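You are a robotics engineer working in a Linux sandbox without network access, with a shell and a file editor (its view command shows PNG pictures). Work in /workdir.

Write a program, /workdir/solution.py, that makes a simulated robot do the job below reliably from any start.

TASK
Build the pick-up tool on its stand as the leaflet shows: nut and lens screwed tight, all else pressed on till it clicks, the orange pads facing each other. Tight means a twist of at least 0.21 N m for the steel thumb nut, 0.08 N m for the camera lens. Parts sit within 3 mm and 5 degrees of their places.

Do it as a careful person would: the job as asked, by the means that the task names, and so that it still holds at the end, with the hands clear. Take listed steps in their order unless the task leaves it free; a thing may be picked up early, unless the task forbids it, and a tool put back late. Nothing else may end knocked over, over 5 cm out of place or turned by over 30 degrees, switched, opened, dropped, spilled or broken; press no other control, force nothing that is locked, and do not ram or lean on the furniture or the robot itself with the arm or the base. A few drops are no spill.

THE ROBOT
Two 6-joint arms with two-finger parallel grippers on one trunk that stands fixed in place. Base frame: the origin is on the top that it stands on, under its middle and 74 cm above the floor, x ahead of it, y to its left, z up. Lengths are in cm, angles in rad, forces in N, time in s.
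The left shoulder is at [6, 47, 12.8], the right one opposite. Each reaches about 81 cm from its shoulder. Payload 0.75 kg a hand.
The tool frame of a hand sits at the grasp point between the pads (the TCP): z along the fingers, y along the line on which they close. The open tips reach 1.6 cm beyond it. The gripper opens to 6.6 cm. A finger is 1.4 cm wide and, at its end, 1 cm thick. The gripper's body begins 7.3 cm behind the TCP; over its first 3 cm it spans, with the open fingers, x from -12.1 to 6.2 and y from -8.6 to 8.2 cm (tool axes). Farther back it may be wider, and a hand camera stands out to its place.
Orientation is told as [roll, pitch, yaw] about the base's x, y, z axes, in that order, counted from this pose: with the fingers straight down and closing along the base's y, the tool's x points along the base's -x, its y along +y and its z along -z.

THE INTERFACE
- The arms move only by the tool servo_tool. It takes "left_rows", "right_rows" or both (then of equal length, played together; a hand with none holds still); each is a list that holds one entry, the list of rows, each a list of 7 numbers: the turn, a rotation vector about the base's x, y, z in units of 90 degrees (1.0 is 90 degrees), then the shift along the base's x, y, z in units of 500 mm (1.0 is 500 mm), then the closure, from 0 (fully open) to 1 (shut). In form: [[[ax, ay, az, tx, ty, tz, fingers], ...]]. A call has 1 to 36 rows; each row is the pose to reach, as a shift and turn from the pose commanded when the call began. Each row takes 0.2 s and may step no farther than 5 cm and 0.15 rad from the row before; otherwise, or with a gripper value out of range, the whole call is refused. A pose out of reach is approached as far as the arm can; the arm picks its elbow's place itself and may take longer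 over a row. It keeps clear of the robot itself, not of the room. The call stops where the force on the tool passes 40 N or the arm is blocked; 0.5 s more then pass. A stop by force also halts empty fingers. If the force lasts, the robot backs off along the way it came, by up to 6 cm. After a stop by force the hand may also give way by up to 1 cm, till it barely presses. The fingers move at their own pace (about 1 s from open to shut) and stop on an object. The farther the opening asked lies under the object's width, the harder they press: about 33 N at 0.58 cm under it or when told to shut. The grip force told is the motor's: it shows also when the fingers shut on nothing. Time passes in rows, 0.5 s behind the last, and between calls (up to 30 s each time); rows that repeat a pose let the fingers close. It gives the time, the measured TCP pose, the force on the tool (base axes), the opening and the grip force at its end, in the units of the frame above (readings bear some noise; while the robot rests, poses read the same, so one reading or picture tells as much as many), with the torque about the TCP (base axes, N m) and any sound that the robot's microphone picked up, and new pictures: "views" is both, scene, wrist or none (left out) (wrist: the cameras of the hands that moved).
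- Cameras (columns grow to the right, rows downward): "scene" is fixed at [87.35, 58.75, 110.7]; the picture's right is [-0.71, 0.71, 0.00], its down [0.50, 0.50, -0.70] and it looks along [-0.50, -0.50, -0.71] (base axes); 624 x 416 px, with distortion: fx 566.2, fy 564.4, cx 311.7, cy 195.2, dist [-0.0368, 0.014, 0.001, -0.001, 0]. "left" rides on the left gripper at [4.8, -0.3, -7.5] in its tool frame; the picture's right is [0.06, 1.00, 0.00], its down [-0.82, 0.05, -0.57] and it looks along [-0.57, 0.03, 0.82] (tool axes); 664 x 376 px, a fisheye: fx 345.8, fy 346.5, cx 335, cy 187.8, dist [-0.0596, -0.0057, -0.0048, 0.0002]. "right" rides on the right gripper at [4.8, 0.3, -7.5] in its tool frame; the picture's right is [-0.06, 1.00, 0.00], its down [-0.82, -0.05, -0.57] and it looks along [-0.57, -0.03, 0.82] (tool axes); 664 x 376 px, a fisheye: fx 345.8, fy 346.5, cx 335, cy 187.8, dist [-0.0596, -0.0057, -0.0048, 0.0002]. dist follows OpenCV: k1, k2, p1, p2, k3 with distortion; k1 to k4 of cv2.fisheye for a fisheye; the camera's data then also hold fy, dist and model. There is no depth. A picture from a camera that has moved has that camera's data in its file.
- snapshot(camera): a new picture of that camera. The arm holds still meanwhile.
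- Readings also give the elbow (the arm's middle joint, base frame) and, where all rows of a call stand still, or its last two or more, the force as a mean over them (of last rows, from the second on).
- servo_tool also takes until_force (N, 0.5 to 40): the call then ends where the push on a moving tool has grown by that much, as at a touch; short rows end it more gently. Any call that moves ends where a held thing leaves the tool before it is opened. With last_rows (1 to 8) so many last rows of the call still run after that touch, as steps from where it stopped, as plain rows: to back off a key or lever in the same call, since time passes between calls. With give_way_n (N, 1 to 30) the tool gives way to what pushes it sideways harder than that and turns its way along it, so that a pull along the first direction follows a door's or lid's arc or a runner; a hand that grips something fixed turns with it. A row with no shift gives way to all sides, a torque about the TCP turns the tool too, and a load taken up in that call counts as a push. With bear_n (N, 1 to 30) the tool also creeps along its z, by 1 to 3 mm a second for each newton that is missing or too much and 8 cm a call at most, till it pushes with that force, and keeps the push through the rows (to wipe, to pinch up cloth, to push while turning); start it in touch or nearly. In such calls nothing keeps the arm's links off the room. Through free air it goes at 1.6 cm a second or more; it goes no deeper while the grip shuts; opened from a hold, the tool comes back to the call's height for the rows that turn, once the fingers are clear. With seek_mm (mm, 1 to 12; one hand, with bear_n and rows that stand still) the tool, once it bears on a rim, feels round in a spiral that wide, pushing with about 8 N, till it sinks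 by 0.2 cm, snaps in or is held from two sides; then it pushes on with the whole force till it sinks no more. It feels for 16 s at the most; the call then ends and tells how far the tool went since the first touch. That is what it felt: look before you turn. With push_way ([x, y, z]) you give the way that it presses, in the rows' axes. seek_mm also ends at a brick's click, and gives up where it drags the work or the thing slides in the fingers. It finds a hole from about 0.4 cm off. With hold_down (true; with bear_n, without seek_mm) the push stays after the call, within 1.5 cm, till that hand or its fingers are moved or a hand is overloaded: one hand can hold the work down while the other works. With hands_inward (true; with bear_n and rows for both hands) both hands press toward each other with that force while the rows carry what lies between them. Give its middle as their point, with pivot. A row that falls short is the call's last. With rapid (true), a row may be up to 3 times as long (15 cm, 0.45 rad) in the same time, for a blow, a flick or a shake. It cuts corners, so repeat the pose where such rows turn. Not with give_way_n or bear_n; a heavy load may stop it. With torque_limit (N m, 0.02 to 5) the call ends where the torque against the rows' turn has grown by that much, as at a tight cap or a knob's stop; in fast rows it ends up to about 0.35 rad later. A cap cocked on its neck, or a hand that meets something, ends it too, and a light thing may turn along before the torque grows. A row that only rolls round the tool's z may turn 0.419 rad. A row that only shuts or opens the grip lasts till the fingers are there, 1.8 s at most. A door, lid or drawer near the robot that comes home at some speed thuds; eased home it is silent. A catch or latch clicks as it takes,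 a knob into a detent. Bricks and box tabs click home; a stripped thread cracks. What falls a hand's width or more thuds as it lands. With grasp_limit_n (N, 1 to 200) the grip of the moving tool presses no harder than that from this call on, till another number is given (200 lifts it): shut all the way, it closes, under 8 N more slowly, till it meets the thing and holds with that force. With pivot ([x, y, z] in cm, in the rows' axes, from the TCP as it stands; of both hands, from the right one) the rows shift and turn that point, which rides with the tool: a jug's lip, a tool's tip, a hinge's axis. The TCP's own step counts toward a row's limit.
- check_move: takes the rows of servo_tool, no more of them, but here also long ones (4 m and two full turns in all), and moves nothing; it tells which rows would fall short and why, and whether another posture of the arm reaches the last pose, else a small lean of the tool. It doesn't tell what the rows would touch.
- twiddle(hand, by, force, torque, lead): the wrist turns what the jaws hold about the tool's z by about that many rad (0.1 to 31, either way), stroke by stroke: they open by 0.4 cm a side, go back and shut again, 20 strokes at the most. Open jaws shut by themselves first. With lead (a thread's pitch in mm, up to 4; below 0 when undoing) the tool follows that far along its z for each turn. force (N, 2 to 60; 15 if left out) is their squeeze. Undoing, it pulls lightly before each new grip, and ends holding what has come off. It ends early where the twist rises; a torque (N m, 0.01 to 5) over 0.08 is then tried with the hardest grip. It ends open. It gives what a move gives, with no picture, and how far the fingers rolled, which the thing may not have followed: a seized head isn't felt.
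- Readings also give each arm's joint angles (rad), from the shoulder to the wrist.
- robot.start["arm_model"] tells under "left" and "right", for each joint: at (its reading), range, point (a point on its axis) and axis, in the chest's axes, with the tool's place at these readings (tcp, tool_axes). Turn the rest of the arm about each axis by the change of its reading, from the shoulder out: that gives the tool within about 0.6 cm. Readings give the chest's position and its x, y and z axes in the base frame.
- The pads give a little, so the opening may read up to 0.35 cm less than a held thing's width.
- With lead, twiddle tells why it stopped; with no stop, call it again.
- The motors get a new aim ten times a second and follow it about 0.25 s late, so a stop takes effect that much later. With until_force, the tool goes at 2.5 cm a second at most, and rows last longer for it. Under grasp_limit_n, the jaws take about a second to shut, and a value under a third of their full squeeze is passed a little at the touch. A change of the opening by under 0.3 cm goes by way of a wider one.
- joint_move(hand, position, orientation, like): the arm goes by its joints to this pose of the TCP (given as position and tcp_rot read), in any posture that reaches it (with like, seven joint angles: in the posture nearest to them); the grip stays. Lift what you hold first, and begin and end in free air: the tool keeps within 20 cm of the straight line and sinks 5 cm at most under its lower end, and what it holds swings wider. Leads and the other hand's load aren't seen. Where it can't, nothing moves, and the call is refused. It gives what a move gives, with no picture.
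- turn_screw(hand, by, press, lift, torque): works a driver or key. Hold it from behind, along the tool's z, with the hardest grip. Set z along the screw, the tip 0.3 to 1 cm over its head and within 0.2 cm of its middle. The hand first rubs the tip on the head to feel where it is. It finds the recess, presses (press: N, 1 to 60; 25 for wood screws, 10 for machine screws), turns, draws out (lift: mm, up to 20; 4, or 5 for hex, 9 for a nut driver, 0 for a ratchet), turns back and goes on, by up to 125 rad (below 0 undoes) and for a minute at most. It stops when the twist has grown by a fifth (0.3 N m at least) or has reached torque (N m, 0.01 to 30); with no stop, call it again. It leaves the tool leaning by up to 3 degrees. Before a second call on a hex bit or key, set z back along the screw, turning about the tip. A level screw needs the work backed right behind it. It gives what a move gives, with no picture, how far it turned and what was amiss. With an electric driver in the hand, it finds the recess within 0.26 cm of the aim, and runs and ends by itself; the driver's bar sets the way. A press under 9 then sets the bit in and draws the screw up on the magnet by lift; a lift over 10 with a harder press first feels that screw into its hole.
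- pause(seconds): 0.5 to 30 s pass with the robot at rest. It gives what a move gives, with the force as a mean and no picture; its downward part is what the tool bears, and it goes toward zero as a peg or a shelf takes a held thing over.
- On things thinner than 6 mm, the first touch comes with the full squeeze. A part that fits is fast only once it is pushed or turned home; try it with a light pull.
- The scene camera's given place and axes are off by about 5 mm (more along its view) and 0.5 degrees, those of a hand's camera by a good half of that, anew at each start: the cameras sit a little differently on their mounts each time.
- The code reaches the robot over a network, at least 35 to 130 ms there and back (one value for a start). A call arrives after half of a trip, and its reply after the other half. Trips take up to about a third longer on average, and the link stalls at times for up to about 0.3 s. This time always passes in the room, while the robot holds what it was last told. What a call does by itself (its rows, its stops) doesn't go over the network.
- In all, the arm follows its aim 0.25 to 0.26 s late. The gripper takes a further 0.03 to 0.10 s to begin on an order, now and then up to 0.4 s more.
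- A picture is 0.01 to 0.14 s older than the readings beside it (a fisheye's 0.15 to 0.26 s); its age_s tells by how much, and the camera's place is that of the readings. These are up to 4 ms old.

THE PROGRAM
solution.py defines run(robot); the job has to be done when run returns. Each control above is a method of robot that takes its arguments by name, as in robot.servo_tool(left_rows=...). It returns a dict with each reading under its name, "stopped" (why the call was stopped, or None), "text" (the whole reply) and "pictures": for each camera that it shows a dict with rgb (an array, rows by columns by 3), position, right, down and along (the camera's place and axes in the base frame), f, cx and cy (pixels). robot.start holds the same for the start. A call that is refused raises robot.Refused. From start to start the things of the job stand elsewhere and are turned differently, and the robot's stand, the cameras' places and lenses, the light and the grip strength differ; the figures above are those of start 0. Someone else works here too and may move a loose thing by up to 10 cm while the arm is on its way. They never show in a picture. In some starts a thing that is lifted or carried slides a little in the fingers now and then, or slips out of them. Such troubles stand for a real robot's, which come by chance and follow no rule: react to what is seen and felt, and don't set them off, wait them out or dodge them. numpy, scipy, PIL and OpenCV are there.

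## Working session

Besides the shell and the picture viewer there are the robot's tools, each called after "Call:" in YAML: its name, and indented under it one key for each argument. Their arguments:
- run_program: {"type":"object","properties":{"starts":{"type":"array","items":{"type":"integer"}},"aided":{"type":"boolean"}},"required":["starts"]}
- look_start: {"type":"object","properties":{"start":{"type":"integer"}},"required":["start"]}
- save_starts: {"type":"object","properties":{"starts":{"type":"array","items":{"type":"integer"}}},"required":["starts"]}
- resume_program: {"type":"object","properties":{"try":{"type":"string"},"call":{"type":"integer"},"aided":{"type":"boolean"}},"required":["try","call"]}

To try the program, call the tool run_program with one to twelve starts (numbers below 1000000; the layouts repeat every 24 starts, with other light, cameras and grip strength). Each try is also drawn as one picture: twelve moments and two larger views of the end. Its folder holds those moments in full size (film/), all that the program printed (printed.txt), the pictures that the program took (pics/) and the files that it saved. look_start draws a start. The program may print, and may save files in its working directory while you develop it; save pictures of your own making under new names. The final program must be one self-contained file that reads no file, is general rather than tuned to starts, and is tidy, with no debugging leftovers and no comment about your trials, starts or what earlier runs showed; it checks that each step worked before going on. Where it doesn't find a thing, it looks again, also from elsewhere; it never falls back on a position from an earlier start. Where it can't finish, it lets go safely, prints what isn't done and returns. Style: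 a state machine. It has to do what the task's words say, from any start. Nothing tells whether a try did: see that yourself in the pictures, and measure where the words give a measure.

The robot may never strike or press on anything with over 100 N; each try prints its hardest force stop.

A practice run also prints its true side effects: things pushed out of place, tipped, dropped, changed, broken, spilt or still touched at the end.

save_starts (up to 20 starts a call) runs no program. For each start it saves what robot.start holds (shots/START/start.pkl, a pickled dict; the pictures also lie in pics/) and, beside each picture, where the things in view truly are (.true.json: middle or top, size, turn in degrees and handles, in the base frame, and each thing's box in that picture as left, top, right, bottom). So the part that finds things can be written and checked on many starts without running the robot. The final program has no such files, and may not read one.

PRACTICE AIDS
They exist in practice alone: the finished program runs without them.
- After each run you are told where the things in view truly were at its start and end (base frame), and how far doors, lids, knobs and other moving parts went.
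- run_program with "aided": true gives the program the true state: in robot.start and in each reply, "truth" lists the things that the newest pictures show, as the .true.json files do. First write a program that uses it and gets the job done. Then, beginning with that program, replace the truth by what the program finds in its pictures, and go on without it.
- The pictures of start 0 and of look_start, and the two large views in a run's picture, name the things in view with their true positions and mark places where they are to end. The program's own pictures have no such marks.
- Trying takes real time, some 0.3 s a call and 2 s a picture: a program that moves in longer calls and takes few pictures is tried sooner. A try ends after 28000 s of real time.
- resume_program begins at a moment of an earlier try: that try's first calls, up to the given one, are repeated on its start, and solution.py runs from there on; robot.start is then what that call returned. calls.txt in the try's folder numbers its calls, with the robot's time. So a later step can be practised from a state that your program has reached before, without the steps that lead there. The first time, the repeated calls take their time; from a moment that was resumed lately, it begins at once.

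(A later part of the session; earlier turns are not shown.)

```bash
cd /workdir && cat src/i_cell.py
```

```text
# ----------------------------------------------------------------------------------------
# The skills of the hands
# ----------------------------------------------------------------------------------------


class Seat(namedtuple("Seat", "base place")):
    """A pose on a thing, or on the bench if there is no base."""

    def at(self, height=0.0):
        return raised(self.base.at @ self.place if self.base else self.place, height)


Plan = namedtuple("Plan", "cost arm part grip width seat")

# How far above its seat a screwed part's thread starts, its pitch, the squeeze and the twist that end the
# running down, and the twists to try for in tightening.
Thread = namedtuple("Thread", "start pitch squeeze snug tight")
THREADS = {"nut": Thread(0.6, 0.1, 18, 0.08, (0.26, 0.24, 0.22)), "lens": Thread(0.3, 0.1, 12, 0.05, (0.11, 0.1, 0.09))}
LOOKOUTS = [(22, 10, 40), (18, 26, 40), (22, 34, -40), (18, 18, -140)]


class Cell(World):
    def travel(self, arm, goal):
        self.make_way(arm)
        self.go(arm, goal)

    def make_way(self, arm):
        for other in self.arms:
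            if other is not arm:
                self.park(other)

    def park(self, arm):
        goal = downward(28, 40 * arm.sign, 22, 0)
        if np.linalg.norm((arm.tool - goal)[:3, 3]) > 3:
            self.go(arm, goal)

    def go(self, arm, goal):
        path = next(filter(arm.can_follow, routes(arm, within_reach(arm, goal), self.obstacles())), None)
        if path is None:
            raise Trouble(f"the {arm.side} hand has no way there")
        if not arm.follow(path, holds=2):
            raise Trouble(f"the {arm.side} arm stopped on its way")
        if np.abs(arm.aim - arm.q).max() > 0.06:
            arm.sag = np.clip(arm.sag, -0.02, 0.02)
            arm.reset_aim()
            arm.glide(within_reach(arm, goal), 0.5, holds=2)

    def allowed(self, arm, tool):
        """Whether the robot's guard against meeting itself lets the arm come down to a pose."""
        self.make_way(arm)
        for via in ([], [downward(26, 20 * arm.sign, 22, 0)]):
            stops = [within_reach(arm, raised(end, max(0, 20 - end[2, 3]))) for end in (arm.tool, *via, tool)]
            path = arm.paced(arm.q, [arm.joints(stop) for stop in stops], 2) + arm.line(tool, 2, stops[-1])
            if arm.can_follow(path):
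                return True
        return False

    # Looking

    def lookouts(self, sweep):
        """Poses from which the hands' cameras see the whole bench; each sweep looks from elsewhere."""
        for arm in self.arms:
            for x, y, yaw in LOOKOUTS[::arm.sign]:
                yield arm, downward(x + 2 * sweep, (y - 4 * sweep) * arm.sign, 26 - 2 * sweep,
                                    (yaw + (0, -35, 25)[sweep]) * arm.sign * DEG, 22 * DEG)

    def survey(self):
        shots, sighted = [], set()
        for arm, goal in self.lookouts(0):
            self.travel(arm, goal)
            view = arm.look()
            if arm not in sighted and sight_fingers(arm, view):
                sighted.add(arm)
            self.discover(arm, view)
            shots.append(Shot(arm, arm.q, view))
        self.prune()
        self.surroundings = Surroundings(shots, self.things + self.fixtures[:1])
        self.follow_up(shots)
        self.surroundings = Surroundings(shots, self.things + self.fixtures[:1])

    def look_down(self, spot, distance, loose=()):
        """Takes a picture of a spot from above, with the hand that gets there most easily."""
        obstacles, choices = self.obstacles(), []
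        for arm in self.arms:
            for yaw in ROUND[::2]:
                for lean in (20, 8, -6):
                    tool = downward(0, 0, 0, yaw, lean * DEG)
                    tool[:3, 3] = spot - apply(tool, arm.mount[:3, 3] + distance * np.array([-0.34, 0, 0.94]))
                    cost = (hand_cost(arm, tool, FULL_OPENING, obstacles) + (20 - lean) / 15
                            + np.abs(arm.joints(tool) - arm.q).max() / 2)
                    choices.append((cost, arm, tool))
        for cost, arm, tool in sorted(choices, key=lambda choice: choice[0])[:12]:
            if cost < np.inf and self.allowed(arm, tool):
                arm.set_jaws(FULL_OPENING)
                self.travel(arm, tool)
                return [self.observe(arm, loose)]
        return []

    def follow_up(self, shots):
        """Takes a close look at whatever the pictures hint at of the missing things, and notes those that it finds."""
        tried = []
        for _, kind, at in self.sightings(shots, HINT):
            spot = apply(at, SHAPES[kind].middle)
            if len(tried) < 8 and self.vacant(kind, at) and sum(np.linalg.norm(spot - other) < 4 for other in tried) < 2:
                closeness = sum(np.linalg.norm(spot - other) < 4 for other in tried)
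                tried.append(spot)
                for _, kind, at in self.sightings(self.look_down(spot, 19 + SHAPES[kind].radius + 5 * closeness), SURE):
                    if self.vacant(kind, at):
                        self.add(kind, at, resting_doubt(at, 2, 6, 0.3, 0.3))

    def search(self, spots):
        """Looks for the missing things: about the spots first, then all over the bench."""
        for spot in spots:
            if self.missing():
                self.follow_up(self.look_down(spot, 32))
        for sweep in range(3):
            for arm, goal in self.lookouts(sweep):
                if self.missing() and self.allowed(arm, goal):
                    self.travel(arm, goal)
                    self.follow_up([self.observe(arm)])

    # Planning

    def plans(self, part, seats, leans, enough):
        """The ways to grip a part so that it can be put on one of the seats; leans are tried till one costs little."""
        around, plans, placing = self.obstacles(), [], {}
        for lean in leans:
            for grip, width in grips(part, lean * DEG):
                opening = min(width + 1.2, FULL_OPENING)
                for arm in self.arms:
                    picking = hand_cost(arm, part.at @ grip, opening, around) + min((lean / 12) ** 2, abs(lean) / 6)
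                    for seat in seats if picking < np.inf else ():
                        key = (arm, *np.round((seat.at() @ grip).ravel(), 2))
                        if key not in placing:
                            placing[key] = self.placing_cost(arm, part, grip, opening - 0.4, seat)
                        plans.append(Plan(picking + placing[key], arm, part, grip, width, seat))
            if any(plan.cost < enough for plan in plans):
                break
        return sorted((plan for plan in plans if plan.cost < np.inf), key=lambda plan: plan.cost)

    def placing_cost(self, arm, part, grip, opening, seat):
        tool = seat.at() @ grip
        cost = strain(arm, raised(tool, HANDLING[part.kind].entry + 1)) if tool[2, 2] < -0.3 else np.inf
        if cost == np.inf:
            return cost
        obstacles = self.obstacles(part, [Thing(part.kind, seat.at())])
        cost += hand_cost(arm, tool, opening, obstacles)
        if seat.base:
            points = [(x, y, STAND_TOP) for x in range(-9, 10, 3) for y in (-4, 0, 4)]
            pixels = arm.lens.project(apply(inverse(tool @ arm.mount) @ self.all_of("stand")[0].at, points))
            cost += 1.5 * (1 - np.mean((pixels > (60, 0)).all(1) & (pixels < (600, 230)).all(1)))
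        if seat.base and part.kind in THREADS:
            cost += sum(hand_cost(arm, tool @ flat(0, 0, 0, roll), opening, obstacles) for roll in (-0.9, 0.9)) / 4
        return cost

    def first_allowed(self, plans):
        verdicts = {}
        for plan in plans:
            for tool in (plan.part.at @ plan.grip, plan.seat.at() @ plan.grip):
                key = (plan.arm, *np.round(tool.ravel(), 2))
                if key not in verdicts and len(verdicts) < 60:
                    verdicts[key] = self.allowed(plan.arm, tool)
                if not verdicts.get(key):
                    break
            else:
                return plan
        return None

    def plan_mounting(self, part, base, place):
        if part.at[2, 2] < 0.95:
            return None
        seats = [Seat(base, place @ flat(0, 0, 0, angle)) for angle in HANDLING[part.kind].turns]
        for enough in (3, 0):
            plan = self.first_allowed(self.plans(part, seats, [0] if part.kind in THREADS else [0, -12, 12, -24, 24, -36], enough))
            if plan:
                return plan
        return None

    def plan_moving(self, part):
        """A way to put a part down on a free spot that both hands reach: more upright than it is, if that can be."""
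        obstacles, reach = self.obstacles(part), part.shape.radius + 1
        spots = [np.array([x, y, 0.2]) for x in range(16, 36, 3) for y in range(-24, 25, 3)]
        room = [min(obstacles.room(spot[None], 0.1), self.surroundings.room(spot[None]) - 4) - reach for spot in spots]
        spots = sorted(((abs(spot[1]) / 8 - min(free, 5), spot) for spot, free in zip(spots, room) if free > 0), key=lambda s: s[0])
        ways = [poses[0] for poses in resting_poses(part.kind)]
        better = sorted((way for way in ways if way[2, 2] > part.at[2, 2] + 0.5), key=lambda way: -way[2, 2])
        middle = apply(part.at, part.shape.middle)
        as_it_is = raised(pose(-middle * (1, 1, 0)) @ part.at, -part.at[2, 3] - part.shape.lowest(part.at[:3, :3]))
        for way, leans in [(way, (30, 24, 36, -54, -48, -60, 18, 12, 0, -12)) for way in better] + [(as_it_is, (0, 12, -12, 24, -24, 36))]:
            for first in (0, 4, 8):
                seats = [Seat(None, flat(*spot[:2], 0, yaw) @ way) for _, spot in spots[first:first + 4] for yaw in ROUND[::2]]
                plan = self.first_allowed(self.plans(part, seats, leans, 0))
                if plan:
                    return plan
        return None

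    # Picking and putting

    def pick(self, plan, least):
        arm, part = plan.arm, plan.part
        tool = part.at @ plan.grip
        clear = top_of(part.shape, part.at) - apply(tool, jaw_points(2))[:, 2].min()
        arm.set_jaws(FULL_OPENING)
        self.travel(arm, above(tool, clear + 4))
        if self.merit(self.observe(arm, [part]), part) < least:
            self.drop(part)
            raise Trouble(f"the {part.kind} is not where it was")
        arm.set_jaws(plan.width + 1.2)
        arm.glide(above(part.at @ plan.grip, clear + 0.7), 0.8, holds=2)
        self.observe(arm)
        arrived = arm.glide(part.at @ plan.grip, 0.25)
        if not arrived or np.linalg.norm((arm.tool - part.at @ plan.grip)[:3, 3]) > 0.55:
            raise Trouble(f"the hand did not get down to the {part.kind}")
        arm.grip(0, grasp_limit_n=200)
        if abs(arm.opening - plan.width + 0.1) > 0.45:
            raise Trouble(f"the grip on the {part.kind} failed")
        part.at = inverse(arm.tool) @ part.at
        part.at[1, 3] -= (part.at @ plan.grip)[1, 3]
        part.holder, part.base, arm.held, arm.width = arm, None, part, arm.opening
        carry = adjoint(inverse(part.at))
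        self.belief.reset(part, carry @ spread([0.7, 1.5, 1], [0.12, 0.05, 0.12]) @ carry.T)
        arm.glide(raised(arm.tool, 3), 0.8)

    def lower(self, arm, seat, height, step=0.12, holds=1, aside=(0, 0)):
        """Moves the held part to a height above its seat; gives where it gets to, as seen from the seat."""
        arm.glide(flat(*aside) @ seat.at(height) @ inverse(arm.held.at), step, holds=holds)
        return ((arm.tool @ arm.held.at) - seat.at())[:3, 3]

    def bring(self, arm, seat):
        """Takes the held part to just above where it meets its counterpart."""
        entry = HANDLING[arm.held.kind].entry if seat.base else 0.0
        self.travel(arm, seat.at(entry + 3) @ inverse(arm.held.at))
        self.observe(arm)
        self.lower(arm, seat, entry + 1.3, 0.5, 2)
        self.observe(arm)
        self.lower(arm, seat, entry + 0.35)

    def enter(self, arm, seat, stop):
        """Lowers the held part onto its counterpart, trying beside where it lands on a rim; true if it is in."""
        entry, clicks = HANDLING[arm.held.kind].entry, arm.clicks
        spots = np.dstack(np.meshgrid(*[np.linspace(-0.3, 0.3, 21)] * 2)).reshape(-1, 2)
        nearness = np.exp(-0.5 * (np.linalg.norm(spots[:, None] - spots, axis=2) / 0.08) ** 2)
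        chance = 1 / (1 + (spots ** 2).sum(1) / 0.1 ** 2) ** 2
        heights, rims = [*np.arange(entry - 0.6, stop + 0.4, -0.9), stop], 0
        while heights and arm.clicks <= clicks:
            aside = spots[np.argmax(nearness @ chance)]
            reached = self.lower(arm, seat, heights[0], aside=aside)
            arm.free = False
            if reached[2] < min(heights[0] + 0.45 + (entry > 3) * 0.3, entry - min(0.2, (entry - stop) / 3)):
                heights.pop(0)
            elif arm.clicks <= clicks:
                rims += 1
                if rims > 6:
                    return False
                chance *= 1 - 0.8 * np.exp(-0.5 * (np.linalg.norm(spots - reached[:2], axis=1) / 0.07) ** 2)
                self.lower(arm, seat, reached[2] + 0.3, aside=aside)
        return True

    def press(self, arm, seat, forces=(5, 10, 15, 20, 25)):
        """Pushes the held part down ever harder till it clicks; true if it did."""
        rest, clicks = arm.aim, arm.clicks
        for force in forces:
            if not arm.ramp(rest + arm.load(force, seat.at()[:3, 3]), 3) or arm.clicks > clicks:
                break
        arm.ramp(rest, 2)
        return arm.clicks > clicks

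    def let_go(self, arm, seat, height=0.0):
        """Opens the jaws a little, leaving the held part at a height above its seat."""
        part = arm.held
        at = arm.tool @ part.at
        if seat.base:
            at = seat.at(height) @ flat(0, 0, 0, yaw_of(inverse(seat.at()) @ at) * (symmetry(part.kind) > 4))
        part.at, part.holder, part.base, arm.held = at, None, seat.base, None
        self.belief.reset(part, spread(1, 0.1))
        arm.grip(arm.opening + 1.1)
        arm.free = False

    def withdraw(self, arm, part):
        clear = top_of(part.shape, part.at) - apply(arm.tool, jaw_points(2))[:, 2].min()
        arm.glide(above(arm.tool, clear + 1.5), 0.7, holds=2)

    # Screwing

    def stroke_range(self, arm, part):
        """Between which angles the wrist can roll round a part that stands between the open jaws."""
        obstacles = self.obstacles(part)
        for most in (3, 1, 0.3, np.inf):
            ends = []
            for step in (-0.1, 0.1):
                q = arm.q.copy()
                while hand_cost(arm, arm.tool_at(q + np.eye(6)[5] * step), arm.opening, obstacles) < most + strain(arm, arm.tool_at(q + np.eye(6)[5] * step)):
                    q[5] += step
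                ends.append(q)
            if ends[1][5] - ends[0][5] > 1.2 and arm.can_follow(arm.paced(arm.q, ends)):
                return max(ends[0][5], -2.8), min(ends[1][5], 2.8)
        raise Trouble(f"the hand has no room to turn the {part.kind}")

    def stroke(self, arm, part, angle, rows, squeeze, twist):
        """Grips a part, turns it clockwise under a light push and lets go; gives the angle and whether it resisted."""
        opening, rest, start = arm.opening, arm.aim, arm.q[5]
        arm.grip(0, grasp_limit_n=squeeze)
        arm.ramp(rest + arm.load(4, part.at[:3, 3]), 1, 0)
        arm.roll(angle, rows, 0, torque_limit=twist)
        resisted = "torque" in (arm.reply["stopped"] or "")
        angle = arm.q[5] - start
        arm.ramp(np.r_[rest[:5], arm.q[5]], 1, 0)
        arm.grip(opening)
        return angle, resisted

    def screw(self, arm, part, seat):
        """Turns a part that stands between the open jaws till it is tight."""
        thread, turned, firm = THREADS[part.kind], 0.0, False
        twists, length = list(thread.tight), 2 * np.pi * thread.start / thread.pitch
        low, high = self.stroke_range(arm, part)
        while turned < length + 20:
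            arm.roll(low - arm.q[5])
            part.at = seat.at(max(0, thread.start * (1 - turned / length)))
            goal = downward(*part.at[:2, 3], part.at[2, 3] + HANDLING[part.kind].tips + TIP, yaw_of(arm.tool @ pose((0, 0, 0), DOWN)))
            arm.free = turned > 0
            if np.linalg.norm(twist_between(arm.tool, goal) * (4, 4, 0, 1, 1, 1)) > 0.15:
                arm.glide(goal, 0.06)
            if firm:
                angle, resisted = self.stroke(arm, part, 1.0, 25, 200, twists[0])
                if resisted:
                    part.at = seat.at()
                    return
                twists, firm = twists[int(turned > length):] or twists, False
            else:
                angle, resisted = self.stroke(arm, part, high - low, 1, thread.squeeze, thread.snug)
                firm = resisted or turned + angle > length + 5
            turned += max(angle, 0.5)
        raise Trouble(f"the {part.kind} does not get tight")
```

```bash
cd /workdir && cat src/j_job.py
```

```text
# ----------------------------------------------------------------------------------------
# The job, as a state machine
# ----------------------------------------------------------------------------------------

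Step = namedtuple("Step", "kind base place")
STEPS = [
    Step("plate", "stand", flat(0, 0, STAND_TOP)),
    Step("nut", "stand", flat(0, 0, STAND_TOP + 2.4)),
    Step("blue coupling", "plate", flat(0.8, -3.8, 0.8)),
    Step("red coupling", "plate", flat(-2.6, -3.8, 0.8)),
    Step("vacuum block", "plate", flat(6.2, 3.3, 0.8)),
    Step("gripper body", "plate", flat(6.2, -1.8, 0.8)),
    Step("camera", "plate", flat(-6.6, 0, 0.8)),
    Step("lens", "camera", flat(0, 0, 4.45)),
    Step("cup", "vacuum block", flat(-1.6, 0, 5.45)),
    Step("cup", "vacuum block", flat(1.6, 0, 5.45)),
    Step("finger", "gripper body", flat(-1.6, 0, 4.05)),
    Step("finger", "gripper body", flat(1.6, 0, 4.05, np.pi)),
    Step("ring light", "lens", flat(0, 0, 2.05)),
    Step("diffuser", "ring light", flat(0, 0, 0.9)),
]

State = Enum("State", "SURVEY SEARCH CHOOSE PICK SET_DOWN INSERT TIGHTEN CHECK RECOVER FINISH END")


class Job:
    """Each state is a method that does its work and gives the next state; any trouble leads to RECOVER."""

    MOST_TROUBLES = 8

    def __init__(self, robot):
        self.cell = Cell(robot)
        self.done, self.plan, self.spots = [], None, []
        self.troubles, self.surveyed = 0, False

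    def run(self, state=State.SURVEY):
        while state is not State.END:
            try:
                state = getattr(self, state.name.lower())()
            except (Trouble, self.cell.robot.Refused) as trouble:
                print(f"Trouble: {trouble}")
                self.troubles += 1
                state = State.END if state is State.FINISH else State.FINISH if self.troubles > self.MOST_TROUBLES else State.RECOVER

    def survey(self):
        self.cell.survey()
        self.surveyed = True
        return State.SEARCH

    def search(self):
        self.cell.search(self.spots)
        self.spots = []
        needed = {kind for step in STEPS[len(self.done):] for kind in (step.kind, step.base)}
        lost = needed.intersection(self.cell.missing())
        if lost:
            print("Not found:", ", ".join(sorted(lost)))
            return State.FINISH
        return State.CHOOSE

    def choose(self):
        if len(self.done) == len(STEPS):
            return State.FINISH
        cell, step = self.cell, STEPS[len(self.done)]
        parts = [part for part in cell.all_of(step.kind) if part not in self.done]
        base = cell.all_of(step.base)[0]
        plans = (list(filter(None, (cell.plan_mounting(part, base, step.place) for part in parts)))
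                 or list(filter(None, map(cell.plan_moving, parts))))
        if not plans:
            print(f"No hand can get at the {step.kind}.")
            return State.FINISH
        self.plan = min(plans, key=lambda plan: plan.cost)
        return State.PICK

    def pick(self):
        self.spots = [self.plan.part.at[:3, 3]]
        self.cell.pick(self.plan, SURE - 0.05 - 0.04 * self.troubles)
        return State.INSERT if self.plan.seat.base else State.SET_DOWN

    def set_down(self):
        cell, arm, seat = self.cell, self.plan.arm, self.plan.seat
        cell.bring(arm, seat)
        cell.lower(arm, seat, -0.1)
        cell.let_go(arm, seat)
        cell.withdraw(arm, self.plan.part)
        cell.drop(self.plan.part)
        self.spots = [seat.at()[:3, 3]]
        self.troubles += 1
        return State.SEARCH

    def insert(self):
        cell, arm, part, seat = self.cell, self.plan.arm, self.plan.part, self.plan.seat
        rest = THREADS[part.kind].start if part.kind in THREADS else 0.0
        cell.bring(arm, seat)
        clicks = arm.clicks
        if not cell.enter(arm, seat, rest - 0.05):
            raise Trouble(f"the {part.kind} does not go in")
        if part.kind in THREADS:
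            cell.let_go(arm, seat, rest)
            return State.TIGHTEN
        if arm.clicks <= clicks and not cell.press(arm, seat) and part.kind != "plate":
            raise Trouble(f"the {part.kind} does not click")
        cell.let_go(arm, seat)
        return State.CHECK

    def tighten(self):
        self.cell.screw(self.plan.arm, self.plan.part, self.plan.seat)
        return State.CHECK

    def check(self):
        cell, arm, part, seat = self.cell, self.plan.arm, self.plan.part, self.plan.seat
        cell.withdraw(arm, part)
        cell.observe(arm, [part])
        self.done.append(part)
        self.troubles = 0
        return State.CHOOSE

    def recover(self):
        cell = self.cell
        for arm in cell.arms:
            if arm.held:
                arm.hold(3)
                arm.glide(raised(arm.tool, 3), 0.4)
                return State.INSERT if self.plan.seat.base else State.SET_DOWN
        return State.FINISH

    def finish(self):
        for arm in self.cell.arms:
            self.cell.park(arm)
        left = [step.kind for step in STEPS[len(self.done):]]
        print("Not mounted: " + ", ".join(left) if left else "The tool is built.")
        return State.END


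def run(robot):
    Job(robot).run()
```

```bash
cd /workdir && cat src/b_shape.py src/b_models.py src/d_kin.py src/e_belief.py
```

```text
# ----------------------------------------------------------------------------------------
# Solid models made of boxes and upright round pieces
# ----------------------------------------------------------------------------------------


def box(material, size_x, size_y, z0, z1, x=0.0, y=0.0):
    return [(material, False, x, y, z0, z1, size_x / 2, size_y / 2)]


def disc(material, diameter, z0, z1, x=0.0, y=0.0, bore=0.0):
    return [(material, True, x, y, z0, z1, diameter / 2, bore / 2)]


def rim(material, size_x, size_y, wall, z0, z1, x=0.0, y=0.0):
    pieces = []
    for side in (-1, 1):
        pieces += box(material, size_x, wall, z0, z1, x, y + side * (size_y - wall) / 2)
        pieces += box(material, wall, size_y - 2 * wall, z0, z1, x + side * (size_x - wall) / 2, y)
    return pieces


class Shape:
    """Pieces that rays can be cast at, and whose edges can be listed for a point of view."""

    def __init__(self, pieces, step=0.2):
        self.pieces = pieces
        self.material = np.array([MATERIALS.index(p[0]) for p in pieces])
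        self.round = np.array([p[1] for p in pieces])
        self.x, self.y, self.z0, self.z1, self.a, self.b = np.array([p[2:] for p in pieces], float).T
        half_y = np.where(self.round, self.a, self.b)
        self.lows = np.c_[self.x - self.a, self.y - half_y, self.z0]
        self.highs = np.c_[self.x + self.a, self.y + half_y, self.z1]
        self.low, self.high = self.lows.min(0), self.highs.max(0)
        self.radius = np.hypot(*np.maximum(-self.low, self.high)[:2])
        self.corners = np.stack(np.meshgrid(*np.c_[self.low, self.high]), -1).reshape(-1, 3)
        self.hull = np.stack(np.meshgrid(*(np.linspace(*ends, int(np.ptp(ends) / 2) + 2)
                                           for ends in np.c_[self.low, self.high])), -1).reshape(-1, 3)
        volumes = (self.highs - self.lows).prod(1)
        self.middle = volumes @ (self.lows + self.highs) / 2 / volumes.sum()
        sides = self.high - self.low
        self.girth = np.sqrt((sides[0] * sides[1] + 0.4 * sides[2] * sides[:2].mean()) / np.pi)
        self.step = step
        self.fixed_edges = [edge for i in range(len(pieces)) for edge in self._edges(i)]

    def _line(self, start, end):
        n = max(1, round(np.linalg.norm(end - start) / self.step))
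        share = (np.arange(n)[:, None] + 0.5) / n
        return np.c_[start + share * (end - start), np.tile(unit(end - start), (n, 1))]

    def _edges(self, i):
        """Rows of a point and the edge's direction there."""
        low, high = self.lows[i], self.highs[i]
        if self.round[i]:
            for radius in (r for r in (self.a[i], self.b[i]) if r > 0):
                n = max(10, round(2 * np.pi * radius / self.step))
                c, s = np.cos(np.arange(n) * 2 * np.pi / n), np.sin(np.arange(n) * 2 * np.pi / n)
                for z in [high[2]] + [low[2]] * bool(high[2] - low[2] > 0.05):
                    yield np.c_[self.x[i] + radius * c, self.y[i] + radius * s, 0 * c + z, -s, c, 0 * c]
            return
        ends = [{high[k]} if high[k] - low[k] < 0.05 else {low[k], high[k]} for k in range(3)]
        for k in range(3):
            for u in ends[(k + 1) % 3] if len(ends[k]) > 1 else ():
                for v in ends[(k + 2) % 3]:
                    yield self._line(np.roll([low[k], u, v], k), np.roll([high[k], u, v], k))

    def edges(self, eye):
        rows = list(self.fixed_edges)
        for i in np.flatnonzero(self.round & (self.z1 - self.z0 > 0.15)):
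            away = eye[:2] - (self.x[i], self.y[i])
            if np.hypot(*away) > self.a[i] * 1.01:
                for side in (-1, 1):
                    angle = np.arctan2(away[1], away[0]) + side * np.arccos(self.a[i] / np.hypot(*away))
                    foot = np.array([self.x[i] + self.a[i] * np.cos(angle),
                                     self.y[i] + self.a[i] * np.sin(angle), self.z0[i]])
                    rows.append(self._line(foot, foot + Z * (self.z1[i] - self.z0[i])))
        rows = np.vstack(rows)
        return rows[:, :3], rows[:, 3:]

    def cast(self, eye, rays):
        """For each ray: how many of its lengths away it hits, which piece, and which face (2 is level)."""
        rays = np.where(np.abs(rays) < 1e-9, 1e-9, rays).T.astype(np.float32, order="C")
        t0, t1 = ((ends - eye).T.astype(np.float32)[..., None] / rays[:, None] for ends in (self.lows, self.highs))
        near, far = np.minimum(t0, t1), np.maximum(t0, t1)
        enter, leave = near.max(0), far.min(0)
        k = self.round
        if k.any():
            offset = (eye[:2] - np.c_[self.x[k], self.y[k]]).astype(np.float32)
            square = rays[0] ** 2 + rays[1] ** 2
            middle = -(offset @ rays[:2]) / square
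            miss = (offset[:, :1] * rays[1] - offset[:, 1:] * rays[0]) ** 2 / square
            outer, inner = (np.sqrt(np.maximum(np.float32(r[k, None] ** 2) - miss, 0) / square) for r in (self.a, self.b))
            start = np.maximum(near[2, k], middle - outer)
            enter[k] = np.where(np.abs(start - middle) < inner, middle + inner, start)
            leave[k] = np.minimum(far[2, k], middle + outer)
        enter[(enter >= leave) | (enter < 0)] = np.inf
        piece, each = enter.argmin(0), np.arange(rays.shape[1])
        reach = enter[piece, each]
        return reach, piece, np.where(reach == near[2, piece, each], 2, ~k[piece] & (reach == near[1, piece, each]))

    def lowest(self, rotation):
        """The height of the lowest point when the shape is turned so."""
        up, half = rotation[2], (self.highs - self.lows) / 2
        across = np.where(self.round, self.a * np.hypot(*up[:2]), half[:, :2] @ np.abs(up[:2]))
        return ((self.lows + half) @ up - half[:, 2] * abs(up[2]) - across).min()

    def distance(self, points, stretch=1):
        """How far each point is from the shape, taken as reaching down to the bench; heights count stretched."""
        dx, dy = np.abs(points[:, :1] - self.x), np.abs(points[:, 1:2] - self.y)
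        ex, ey = dx - self.a, dy - self.b
        beside = np.where(self.round, np.hypot(dx, dy) - self.a,
                          np.hypot(np.maximum(ex, 0), np.maximum(ey, 0)) + np.minimum(np.maximum(ex, ey), 0))
        above = (points[:, 2:] - self.z1) * stretch
        return (np.hypot(np.maximum(beside, 0), np.maximum(above, 0)) + np.minimum(np.maximum(beside, above), 0)).min(1)
TABLE_COLOUR = np.array([110.0, 140.0, 170.0])
COLOURS = {  # side, top
    "alu": ((90, 91, 92), (172, 173, 176)),
    "grey": ((70, 72, 75), (119, 122, 123)),
    "steel": ((70, 84, 98), (178, 180, 180)),
    "stand": ((45, 53, 63), (75, 85, 100)),
    "black": ((28, 33, 38), (52, 55, 57)),
    "white": ((140, 148, 153), (215, 223, 234)),
    "red": ((115, 38, 41), (175, 68, 66)),
    "blue": ((33, 65, 135), (66, 108, 192)),
    "green": ((35, 90, 52), (70, 153, 92)),
    "orange": ((165, 85, 40), (190, 118, 66)),
    "brass": ((80, 78, 45), (168, 142, 68)),
    "yellow": ((138, 133, 36), (175, 170, 75)),
    "glass": ((62, 67, 110), (62, 67, 110)),
    "slate": ((58, 73, 93), (128, 136, 148)),
    "socket": ((33, 34, 35), (68, 70, 71)),
    "hole": ((50, 50, 53), (50, 50, 53)),
}
MATERIALS = list(COLOURS)
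FACE_COLOURS = np.array(list(COLOURS.values()), float)


def both(make):
    return make(-1) + make(1)


def coupling(colour):
    return disc("steel", 1.39, 0, 1.44) + disc(colour, 1.39, 1.44, 2.5) + disc("hole", 0.56, 2.5, 2.51)


def nipple(colour, x):
    return disc(colour, 1.76, 0.8, 0.82, x, -3.8) + disc("brass", 0.6, 0.8, 1.7, x, -3.8)


STAND_TOP = 4.3
MODELS = {
    "stand": (box("stand", 16.3, 9.0, 0, 0.8) + disc("stand", 4.7, 0.8, 3.45) + disc("steel", 6.2, 3.45, STAND_TOP)
              + disc("steel", 0.6, STAND_TOP, 7.96) + disc("steel", 0.44, STAND_TOP, 5.55, 0, 2.6)
              + box("yellow", 7.0, 1.25, 0.8, 0.81, 0, -3.6)
              + both(lambda s: box("stand", 0.95, 7.95, 0.8, STAND_TOP, 7.2 * s)
                     + box("stand", 2.0, 1.8, 0, 0.35, 9.15 * s))),
    "plate": (box("alu", 19, 9.6, 0, 0.8) + disc("alu", 3.8, 0.8, 2.4) + disc("hole", 0.66, 2.4, 2.41)
              + disc("hole", 0.6, 0.8, 0.81, 0, 2.6) + nipple("red", -2.6) + nipple("blue", 0.8)
              + rim("alu", 4.7, 4.7, 0.3, 0.8, 1.4, -6.6) + rim("alu", 5.9, 3.3, 0.3, 0.8, 1.4, 6.2, -1.8)
              + rim("alu", 5.7, 2.5, 0.3, 0.8, 1.4, 6.2, 3.3)),
    "nut": disc("steel", 1.6, 0, 0.7) + disc("steel", 2.75, 0.7, 1.9) + disc("hole", 0.64, 1.9, 1.91),
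    "blue coupling": coupling("blue"),
    "red coupling": coupling("red"),
    "vacuum block": (box("brass", 5, 1.8, 0, 2.33)
                     + both(lambda s: disc("steel", 1.0, 2.33, 5.39, 1.6 * s) + disc("steel", 0.44, 5.39, 6.1, 1.6 * s))),
    "gripper body": (box("slate", 5.2, 2.6, 0, 4.0)
                     + both(lambda s: rim("socket", 1.64, 2.04, 0.28, 4.0, 4.8, 1.6 * s)
                            + box("black", 3.8, 0.02, 2.2, 2.8, 0, 1.3 * s))),
    "camera": (box("black", 4, 4, 0, 4.42) + disc("steel", 3.42, 4.42, 5.0, bore=2.58)
               + both(lambda s: box("yellow", 2.65, 0.02, 1.94, 3.17, 0, 2 * s)
                      + box("yellow", 0.02, 2.65, 1.94, 3.17, 2 * s))),
    "lens": (disc("black", 2.5, 0, 0.83) + disc("black", 3.87, 0.83, 2.09) + disc("black", 3.35, 2.09, 3.3)
             + disc("black", 3.35, 3.3, 3.6, bore=2.84) + disc("glass", 2.84, 3.3, 3.31)),
    "cup": disc("green", 1.34, 0, 1.14) + disc("green", 1.52, 1.14, 1.71) + disc("green", 1.82, 1.71, 1.9),
    "finger": box("steel", 0.98, 1.38, 0, 4.4) + box("orange", 0.31, 1.38, 2.87, 4.4, 0.645),
    "ring light": (disc("black", 5.78, 0, 0.94, bore=3.5) + disc("black", 5.1, 0.94, 1.6, bore=3.5)
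                   + disc("yellow", 4.65, 1.6, 1.61, bore=3.96)),
    "diffuser": disc("white", 5.77, 0, 0.75, bore=5.3) + disc("white", 5.77, 0.75, 1.1, bore=3.15),
    "rest": box("grey", 9, 4, 0, 0.45) + both(lambda s: rim("grey", 1.8, 2.25, 0.3, 0.45, 1.4, 2.15 * s)),
    "pole": disc("alu", 11.5, 0, 4.5) + disc("black", 9.5, 4.5, 12) + disc("slate", 6, 12, 90),
    "arm base": disc("black", 20, 0, 1.5) + disc("black", 14, 1.5, 17),
}
SHAPES = {kind: Shape(pieces) for kind, pieces in MODELS.items()}
# ----------------------------------------------------------------------------------------
# The arm's kinematics (six joints; the left arm's turning joints are mirrored to the right's sense)
# ----------------------------------------------------------------------------------------

UPPER_ARM = np.array([5.95, 0.0, 30.0])
FOREARM = 30.0
HAND = 19.98


def chain(shoulder, q):
    """The tool's pose, and a point on and the direction of each joint's axis."""
    waist = turn(Z * q[0])
    upper = waist @ turn(Y * q[1])
    fore = upper @ turn(Y * q[2])
    rolled = fore @ turn(Z * q[3])
    tool = rolled @ turn(Y * q[4]) @ turn(Z * q[5])
    elbow = shoulder + upper @ UPPER_ARM
    wrist = elbow + fore[:, 2] * FOREARM
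    points = np.array([shoulder, shoulder, elbow, wrist, wrist, wrist])
    axes = np.array([Z, waist[:, 1], waist[:, 1], fore[:, 2], rolled[:, 1], tool[:, 2]])
    return pose(wrist + tool[:, 2] * HAND, tool), points, axes


def joints_for(shoulder, tool):
    wrist = tool[:3, 3] - tool[:3, 2] * HAND - shoulder
    upper, slant = np.linalg.norm(UPPER_ARM), np.arctan2(UPPER_ARM[0], UPPER_ARM[2])
    bend = np.arccos(np.clip((wrist @ wrist - upper ** 2 - FOREARM ** 2) / (2 * upper * FOREARM), -1, 1))
    lift = (np.arctan2(np.hypot(*wrist[:2]), wrist[2]) - slant
            - np.arctan2(FOREARM * np.sin(bend), upper + FOREARM * np.cos(bend)))
    waist = np.arctan2(wrist[1], wrist[0])
    rest = (turn(Z * waist) @ turn(Y * (lift + bend + slant))).T @ tool[:3, :3]
    return np.array([waist, lift, bend + slant, np.arctan2(rest[1, 2], rest[0, 2]),
                     np.arccos(np.clip(rest[2, 2], -1, 1)), np.arctan2(rest[2, 1], -rest[2, 0])])
# ----------------------------------------------------------------------------------------
# What is believed about the arms' errors and the things' poses: one Kalman filter
# ----------------------------------------------------------------------------------------


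class Belief:
    def __init__(self):
        self.cov = np.zeros((0, 0))
        self.slots = {}

    def reset(self, owner, cov):
        """Forgets all about an owner's errors but this covariance."""
        if owner not in self.slots:
            self.slots[owner] = np.arange(len(cov)) + len(self.cov)
            self.cov = np.pad(self.cov, (0, len(cov)))
        self.evolve(owner, np.zeros(len(cov)), cov)

    def evolve(self, owner, kept, noise):
        slot = self.slots[owner]
        self.cov[slot] *= kept[:, None]
        self.cov[:, slot] *= kept
        self.cov[np.ix_(slot, slot)] += noise

    def forget(self, owner):
        gone = self.slots.pop(owner)
        self.cov = np.delete(np.delete(self.cov, gone, 0), gone, 1)
        self.slots = {other: slot - len(gone) * (slot[0] > gone[0]) for other, slot in self.slots.items()}

    def doubt(self, jacobians):
        slot, jacobian = self._stack(jacobians)
        return jacobian @ self.cov[np.ix_(slot, slot)] @ jacobian.T

    def learn(self, jacobians, information, pull):
        """Takes in a measurement, given as its information matrix and its pull on the prediction."""
        slot, jacobian = self._stack(jacobians)
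        cross = self.cov[:, slot] @ jacobian.T
        gain = cross @ np.linalg.inv(np.eye(len(pull)) + information @ jacobian @ cross[slot])
        self.cov -= gain @ information @ cross.T
        self.cov = (self.cov + self.cov.T) / 2
        change = gain @ pull
        for owner, slot in self.slots.items():
            owner.correct(change[slot])

    def _stack(self, jacobians):
        return np.concatenate([self.slots[owner] for owner in jacobians]), np.hstack(list(jacobians.values()))


class Thing:
    """A part or a fixture. Its pose is in the base frame, or in the tool frame of the arm that holds it.

    Its base is the thing that it has been put on, if any.
    """

    def __init__(self, kind, at):
        self.kind, self.at, self.shape = kind, at, SHAPES[kind]
        self.holder, self.base, self.evidence, self.support = None, None, 0.0, 0.0

    def correct(self, twist):
        self.at = moved(self.at, twist)

    def footprint(self):
        """An upright shape that encloses the thing, and its pose."""
        if self.at[2, 2] > 0.95:
            return self.shape, self.at
        axis = self.at[:2, 2] if self.at[2, 2] > -0.9 else self.at[:2, 0]
        level = flat(*self.at[:2, 3], 0, np.arctan2(axis[1], axis[0]))
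        corners = apply(inverse(level) @ self.at, self.shape.corners)
        low, high = corners.min(0), corners.max(0)
        return Shape(box("black", *(high - low)[:2], 0, high[2], *(high + low)[:2] / 2), 9), level


def gap(a, b):
    """The distance between the circles that enclose two things' feet."""
    return np.linalg.norm((a.at - b.at)[:2, 3]) - a.shape.radius - b.shape.radius
```

```bash
cd /workdir && cat src/c_view.py src/g_measure.py
```

```text
# ----------------------------------------------------------------------------------------
# Pictures, and fitting a model's edges to them
# ----------------------------------------------------------------------------------------


class Lens:
    """The fisheye model of a hand's camera."""

    def __init__(self, picture):
        self.focal = np.array([picture["f"], picture["fy"]], float)
        self.centre = np.array([picture["cx"], picture["cy"]], float)
        self.dist = np.array(picture["dist"], float)
        self.height, self.width = picture["rgb"].shape[:2]
        self.angles = np.linspace(0, 1.25, 600)
        self.radii = self._radius(self.angles)
        self.grid = np.dstack(np.meshgrid(np.arange(self.width), np.arange(self.height))).astype(float)
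        self.grid_rays = self.rays(self.grid)

    def _radius(self, angle):
        s = angle * angle
        k = self.dist
        return angle * (1 + s * (k[0] + s * (k[1] + s * (k[2] + s * k[3]))))

    def project(self, points):
        r = np.hypot(points[..., 0], points[..., 1]) + 1e-12
        scale = self._radius(np.minimum(np.arctan2(r, points[..., 2]), 1.4)) / r
        return points[..., :2] * scale[..., None] * self.focal + self.centre

    def rays(self, pixels):
        d = (np.asarray(pixels, float) - self.centre) / self.focal
        r = np.hypot(d[..., 0], d[..., 1]) + 1e-12
        angle = np.interp(r, self.radii, self.angles)
        return np.concatenate([d * (np.sin(angle) / r)[..., None], np.cos(angle)[..., None]], -1)


def sample(image, pixels, how=cv2.INTER_LINEAR):
    """The image's values at an array of pixel positions; zero outside it."""
    rows = np.asarray(pixels, np.float32).reshape(-1, 2)
    padded = np.zeros((-(-max(len(rows), 1) // 256) * 256, 2), np.float32)
    padded[:len(rows)] = rows
    values = cv2.remap(image, padded.reshape(-1, 256, 2), None, how)
    return values.reshape(len(padded), -1)[:len(rows)].reshape(np.shape(pixels)[:-1] + image.shape[2:])


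class View:
    """One picture of a hand's camera, with its colours scaled so that the bench has a set colour."""

    FINGER = [[(0.55, -0.03, 1.65), (-0.6, -0.03, 1.65), (0.55, 0.15, 1.65), (-0.9, -0.03, -6.5),
               (0.9, 3.3, -3.8), (0.9, 3.3, -7.0), (1.3, 0.0, -7.0)],
              [(1.3, 0.7, -3.6), (2.0, 0.7, -3.9), (2.9, 0.7, -5.2), (1.3, 3.2, -3.6), (2.0, 2.6, -3.9),
               (2.9, 2.3, -5.2), (2.9, 0.1, -7.4), (2.9, 4.0, -7.4), (0.9, 0.0, -6.0)]]

    def __init__(self, picture, lens, mount, opening):
        self.lens = lens
        self.clear = self._clear_part(mount, opening)
        rgb = picture["rgb"].astype(np.float32)
        some = rgb[::4, ::4][self.clear[::4, ::4] > 0]
        bluish = some[(some[:, 2] > 1.12 * some[:, 0] + 4) & (some[:, 1] > some[:, 0]) & (some[:, 1] > 70)]
        bench = np.median(bluish if len(bluish) > 200 else some, axis=0)
        self.image = rgb * (TABLE_COLOUR / bench).astype(np.float32)
        smooth = cv2.GaussianBlur(self.image, (0, 0), 0.6)
        self.slope_x = cv2.Scharr(smooth, cv2.CV_32F, 1, 0, scale=1 / 32)
        self.slope_y = cv2.Scharr(smooth, cv2.CV_32F, 0, 1, scale=1 / 32)

    def _clear_part(self, mount, opening):
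        """The part of the picture that neither the fingers nor the lens's rim hide."""
        lens = self.lens
        clear = (lens.grid_rays[..., 2] > np.cos(1.03)).astype(np.uint8)
        share = np.linspace(0, 1, 8)[:, None, None, None]
        for side in (-1, 1):
            for corners in self.FINGER:
                corners = apply(inverse(mount), (np.array(corners) + (0, opening / 2, 0)) * (1, side, 1))
                pixels = lens.project(corners[:, None] * share + corners * (1 - share)).reshape(-1, 2)
                cv2.fillConvexPoly(clear, cv2.convexHull(pixels.round().astype(np.int32)), 0)
        return cv2.erode(clear, np.ones((7, 7), np.uint8), borderValue=0)


class Outline:
    """The edge points of a shape that a view can see, with the colour step expected across each."""

    def __init__(self, view, shape, seen_at, hiders=(), on_table=False):
        lens = view.lens
        back = inverse(seen_at)
        eye = back[:3, 3]
        points, along = shape.edges(eye)
        local = apply(seen_at, points)
        pixels = lens.project(local)
        keep = sample(view.clear, pixels, cv2.INTER_NEAREST) > 0
        points, along, local, pixels = points[keep], along[keep], local[keep], pixels[keep]
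        distance = np.linalg.norm(local, axis=1)
        keep = shape.cast(eye, unit(points - eye))[0] > distance - 0.08
        stretch = lens.project(local + 0.01 * along @ seen_at[:3, :3].T) - pixels
        normals = unit(stretch)[:, ::-1] * (1, -1)
        sides, depths = [], []
        for side in (-1, 1):
            reach, piece, face = shape.cast(eye, lens.rays(pixels + side * 1.2 * normals) @ seen_at[:3, :3])
            sides.append(np.where(np.isfinite(reach), shape.material[piece] * 3 + face, -1))
            depths.append(np.minimum(reach, 1e3))
            for other, other_at in hiders:
                rays = lens.rays(pixels + side * 3 * normals) @ other_at[:3, :3]
                keep &= other.cast(inverse(other_at)[:3, 3], rays)[0] > distance
        keep &= (sides[0] != sides[1]) | (np.abs(depths[0] - depths[1]) > 1)
        colours = [np.where((s < 0)[:, None], TABLE_COLOUR, FACE_COLOURS[s // 3, 1 * (s % 3 == 2)]) for s in sides]
        known = (sides[0] // 3 != sides[1] // 3) & (on_table | (np.minimum(*sides) >= 0))
        contrast = (colours[1] - colours[0]) * known[:, None]
        self.contrast = (unit(contrast) * (np.linalg.norm(contrast, axis=1, keepdims=True) > 60))[keep]
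        self.weight = np.minimum(np.linalg.norm(stretch, axis=1) * 100 * shape.step / 4, 1)[keep]
        self.points, self.pixels, self.normals = points[keep], pixels[keep], normals[keep]

    def strength(self, view, shifts):
        """How strong a matching edge the picture has at each point, for each shift of the points."""
        at = self.pixels[:, None] + shifts
        slope = (sample(view.slope_x, at) * self.normals[:, :1, None]
                 + sample(view.slope_y, at) * self.normals[:, 1:, None])
        size = np.linalg.norm(slope, axis=2)
        agree = np.einsum("nsc,nc->ns", slope, self.contrast) / (size + 1e-6)
        agree = np.where(self.contrast.any(1)[:, None], np.clip(0.6 + agree, 0.1, 1), 1)
        return size * agree * (sample(view.clear, at, cv2.INTER_NEAREST) > 0)


def pixel_jacobian(lens, seen_at, points):
    """How the points' pixels move with a twist of the shape."""
    local = apply(seen_at, points)
    pixels = lens.project(local)
    by_shift = np.stack([(lens.project(local + 1e-4 * seen_at[:3, k]) - pixels) / 1e-4 for k in range(3)], 2)
    return np.concatenate([np.cross(points[:, None], by_shift), by_shift], 2)


class Fit:
    """A shape's pose in a camera's frame, refined on the picture's edges from a guess with a covariance."""

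    NOISE = 1.2

    def __init__(self, view, shape, guess, doubt, search=0, hiders=(), on_table=False, start=None):
        self.view, self.guess, self.prior = view, guess, np.linalg.inv(doubt)
        self.seen_at = guess if start is None else start
        self.information, self.pull, self.support, self.count = np.zeros((6, 6)), np.zeros(6), 0.0, 0.0
        for stage, widths in enumerate([()] * bool(search) + [(4, 3, 2.5, 2), (2, 1.5, 1.2, 1), (1, 0.8, 0.7, 0.7)]):
            self.outline = Outline(view, shape, self.seen_at, hiders, on_table)
            if len(self.outline.points) < 8:
                self.support = 0.0
                return
            if widths:
                self._refine(widths)
            else:
                self._search(search)
        self.doubt = np.linalg.inv(self.prior + self.information)

    def _search(self, reach):
        """Slides the whole outline over the picture and takes the best place."""
        outline = self.outline
        steps = np.arange(-reach, reach + 0.1, 1.5)
        shifts = np.dstack(np.meshgrid(steps, steps)).reshape(-1, 2)
        few = np.linspace(0, len(outline.points) - 1, min(160, len(outline.points))).astype(int)
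        for name in ("points", "pixels", "normals", "contrast", "weight"):
            setattr(outline, name, getattr(outline, name)[few])
        strength = outline.strength(self.view, shifts)
        score = outline.weight @ (strength / (strength + 8))
        best = shifts[np.argmax(score * (1 - 0.15 * (shifts ** 2).sum(1) / reach ** 2))]
        jacobian = pixel_jacobian(self.view.lens, self.seen_at, outline.points).reshape(-1, 6) / np.sqrt(len(few))
        wanted = np.tile(best, len(few)) / np.sqrt(len(few))
        step = np.linalg.solve(jacobian.T @ jacobian + self.prior, jacobian.T @ wanted)
        self.seen_at = moved(self.seen_at, step)

    def _refine(self, widths):
        outline, lens = self.outline, self.view.lens
        offsets = np.arange(-2.5 * widths[0] - 1, 2.5 * widths[0] + 1.1, 0.5)
        profile = outline.strength(self.view, outline.normals[:, None] * offsets[:, None])
        before, here, after = profile[:, :-2], profile[:, 1:-1], profile[:, 2:]
        peak = (here > before) & (here >= after) & (here > 1.5)
        place = offsets[1:-1] + 0.25 * (before - after) / np.minimum(before - 2 * here + after, -1e-6) * peak
        worth = peak * here ** 2 / (here ** 2 + 6.0 ** 2)
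        for width in widths:
            jacobian = np.einsum("nk,nkj->nj", outline.normals, pixel_jacobian(lens, self.seen_at, outline.points))
            now = ((lens.project(apply(self.seen_at, outline.points)) - outline.pixels) * outline.normals).sum(1)
            miss = place - now[:, None]
            belief = worth * np.exp(-0.5 * (miss / width) ** 2)
            total = belief.sum(1) + 1e-9
            weight = outline.weight * total / (total + 0.25)
            residual = (belief * miss).sum(1) / total
            scaled = jacobian.T * weight / max(self.NOISE, width) ** 2
            self.information = scaled @ jacobian
            step = np.linalg.solve(self.information + self.prior,
                                   scaled @ residual + self.prior @ twist_between(self.seen_at, self.guess))
            self.pull = scaled @ residual - self.information @ step
            self.seen_at = moved(self.seen_at, step)
        self.count = outline.weight.sum()
        self.support = outline.weight @ belief.max(1) / self.count
        self.residual, self.weight = residual, weight
# ----------------------------------------------------------------------------------------
# Measuring with a hand's camera
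# ----------------------------------------------------------------------------------------


def model_doubt(shape, seen_at):
    """What a fit may be off by however many edge points agree."""
    middle = pose((shape.low + shape.high) / 2)
    ray = inverse(seen_at @ middle)[:3, 3]
    distance, ray = np.linalg.norm(ray), unit(ray)
    pixel = distance / 346
    share = (0.3 * pixel + 0.008) / (shape.high - shape.low).max()
    shifts = np.eye(3) * (0.25 * pixel + 0.005) ** 2 + np.outer(ray, ray) * (distance * share) ** 2
    return adjoint(middle) @ block_diag(np.eye(3) * (1.5 * share) ** 2, shifts) @ adjoint(middle).T


def in_view(view, shape, seen_at):
    """The share of a shape's bounding box that the picture shows."""
    grid = np.stack(np.meshgrid(*np.linspace(shape.low, shape.high, 4).T), -1).reshape(-1, 3)
    return sample(view.clear, view.lens.project(apply(seen_at, grid)), cv2.INTER_NEAREST).mean()


def try_fit(arm, view, thing, others=(), extra_doubt=0):
    guess, jacobians = arm.sight(thing)
    doubt = arm.belief.doubt(jacobians) + model_doubt(thing.shape, guess) + extra_doubt
    by_twist = pixel_jacobian(arm.lens, guess, np.array([(thing.shape.low + thing.shape.high) / 2]))[0]
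    reach = 3 * np.sqrt(np.linalg.eigvalsh(by_twist @ doubt @ by_twist.T)[-1])
    hiders = [(other.shape, arm.sight(other)[0]) for other in others if other is not thing]
    return Fit(view, thing.shape, guess, doubt, min(reach, 45) * (reach > 4), hiders,
               thing.holder is None and thing.base is None)


def take_in(arm, thing, fit):
    guess, jacobians = arm.sight(thing)
    soften = np.linalg.inv(np.eye(6) + fit.information @ model_doubt(thing.shape, guess))
    pull = fit.information @ twist_between(guess, fit.seen_at) + fit.pull
    arm.belief.learn(jacobians, soften @ fit.information, soften @ pull)


FINGER_EDGES = np.array([[(0.91, 0, 1.5), (-0.09, 0, 1.5)], [(-0.09, 0, 1.5), (-0.86, 0, -3.0)],
                         [(1.75, 1.08, -2.0), (0.91, 0.06, 1.5)]])


def sight_fingers(arm, view):
    """Finds how the camera sits on the hand from the outline of the open fingers; true if it matched."""
    ends = np.vstack([FINGER_EDGES + (0, arm.opening / 2, 0), (FINGER_EDGES + (0, arm.opening / 2, 0))[:, ::-1] * (1, -1, 1)])
    share = np.linspace(0.12, 0.88, 14)[:, None, None]
    points = (ends[:, 0] + share * (ends[:, 1] - ends[:, 0])).reshape(-1, 3)
    along = np.tile(ends[:, 1] - ends[:, 0], (len(share), 1))
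    dark = cv2.GaussianBlur(np.minimum(view.image.mean(2), 105), (0, 0), 0.6)
    seen_at = guess = inverse(arm.mount)
    jacobians = {arm: np.hstack([np.zeros((6, 12)), -adjoint(arm.mount)])}
    prior = np.linalg.inv(4 * arm.belief.doubt(jacobians))
    for reach in (24, 16, 10, 6, 4, 2, 2):
        pixels = arm.lens.project(apply(seen_at, points))
        normals = unit(arm.lens.project(apply(seen_at, points + 0.01 * along)) - pixels)[:, ::-1] * (1, -1)
        offsets = np.arange(-reach, reach + 0.1, 0.25)
        at = pixels[:, None] + normals[:, None] * offsets[:, None]
        step = sample(dark, at - 0.7 * normals[:, None]) - sample(dark, at + 0.7 * normals[:, None])
        miss, sharp = offsets[step.argmax(1)], step.max(1) > 7
        jacobian = np.einsum("nk,nkj->nj", normals, pixel_jacobian(arm.lens, seen_at, points))
        scaled = jacobian.T * sharp / (1 + (miss / (0.4 * reach)) ** 2)
        information = scaled @ jacobian
        seen_at = moved(seen_at, np.linalg.solve(information + prior, scaled @ miss + prior @ twist_between(seen_at, guess)))
    if np.mean(sharp & (np.abs(miss) < 0.8)) < 0.8:
        return False
    information = np.linalg.solve(np.eye(6) + information @ spread(0.6, 0.04), information)
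    arm.belief.learn(jacobians, information, information @ twist_between(guess, seen_at))
    return True


GOOD_FIT = 0.45


def resting_doubt(at, tilt, yaw, shift, height):
    """The covariance of a thing's pose from its standard deviations about and along the base's axes."""
    carry = adjoint(pose((0, 0, 0), at[:3, :3].T))
    return carry @ spread([tilt, tilt, yaw], [shift, shift, height]) @ carry.T


def looseness(thing):
    """How far a thing may have slid in the jaws, or been nudged where it stands."""
    if thing.holder is None:
        return resting_doubt(thing.at, *((4, 2, 0.15, 0.25) if thing.base else (0.3, 4, 0.3, 0.03)))
    carry = adjoint(inverse(thing.at))
    return carry @ spread([1, 7, 2], [0.35, 0.04, 0.35]) @ carry.T


def track(arm, view, thing, others, loose=None):
    """Refines the belief on a thing that should be in view; gives the share of its edges that were found."""
    fit = try_fit(arm, view, thing, others)
    if loose is not None:
        wide = try_fit(arm, view, thing, others, loose)
        if wide.support > max(fit.support + 0.04, GOOD_FIT):
            arm.belief.evolve(thing, np.ones(6), loose)
            fit = wide
    if fit.support > GOOD_FIT and fit.count > 8:
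        take_in(arm, thing, fit)
    return fit.support
```

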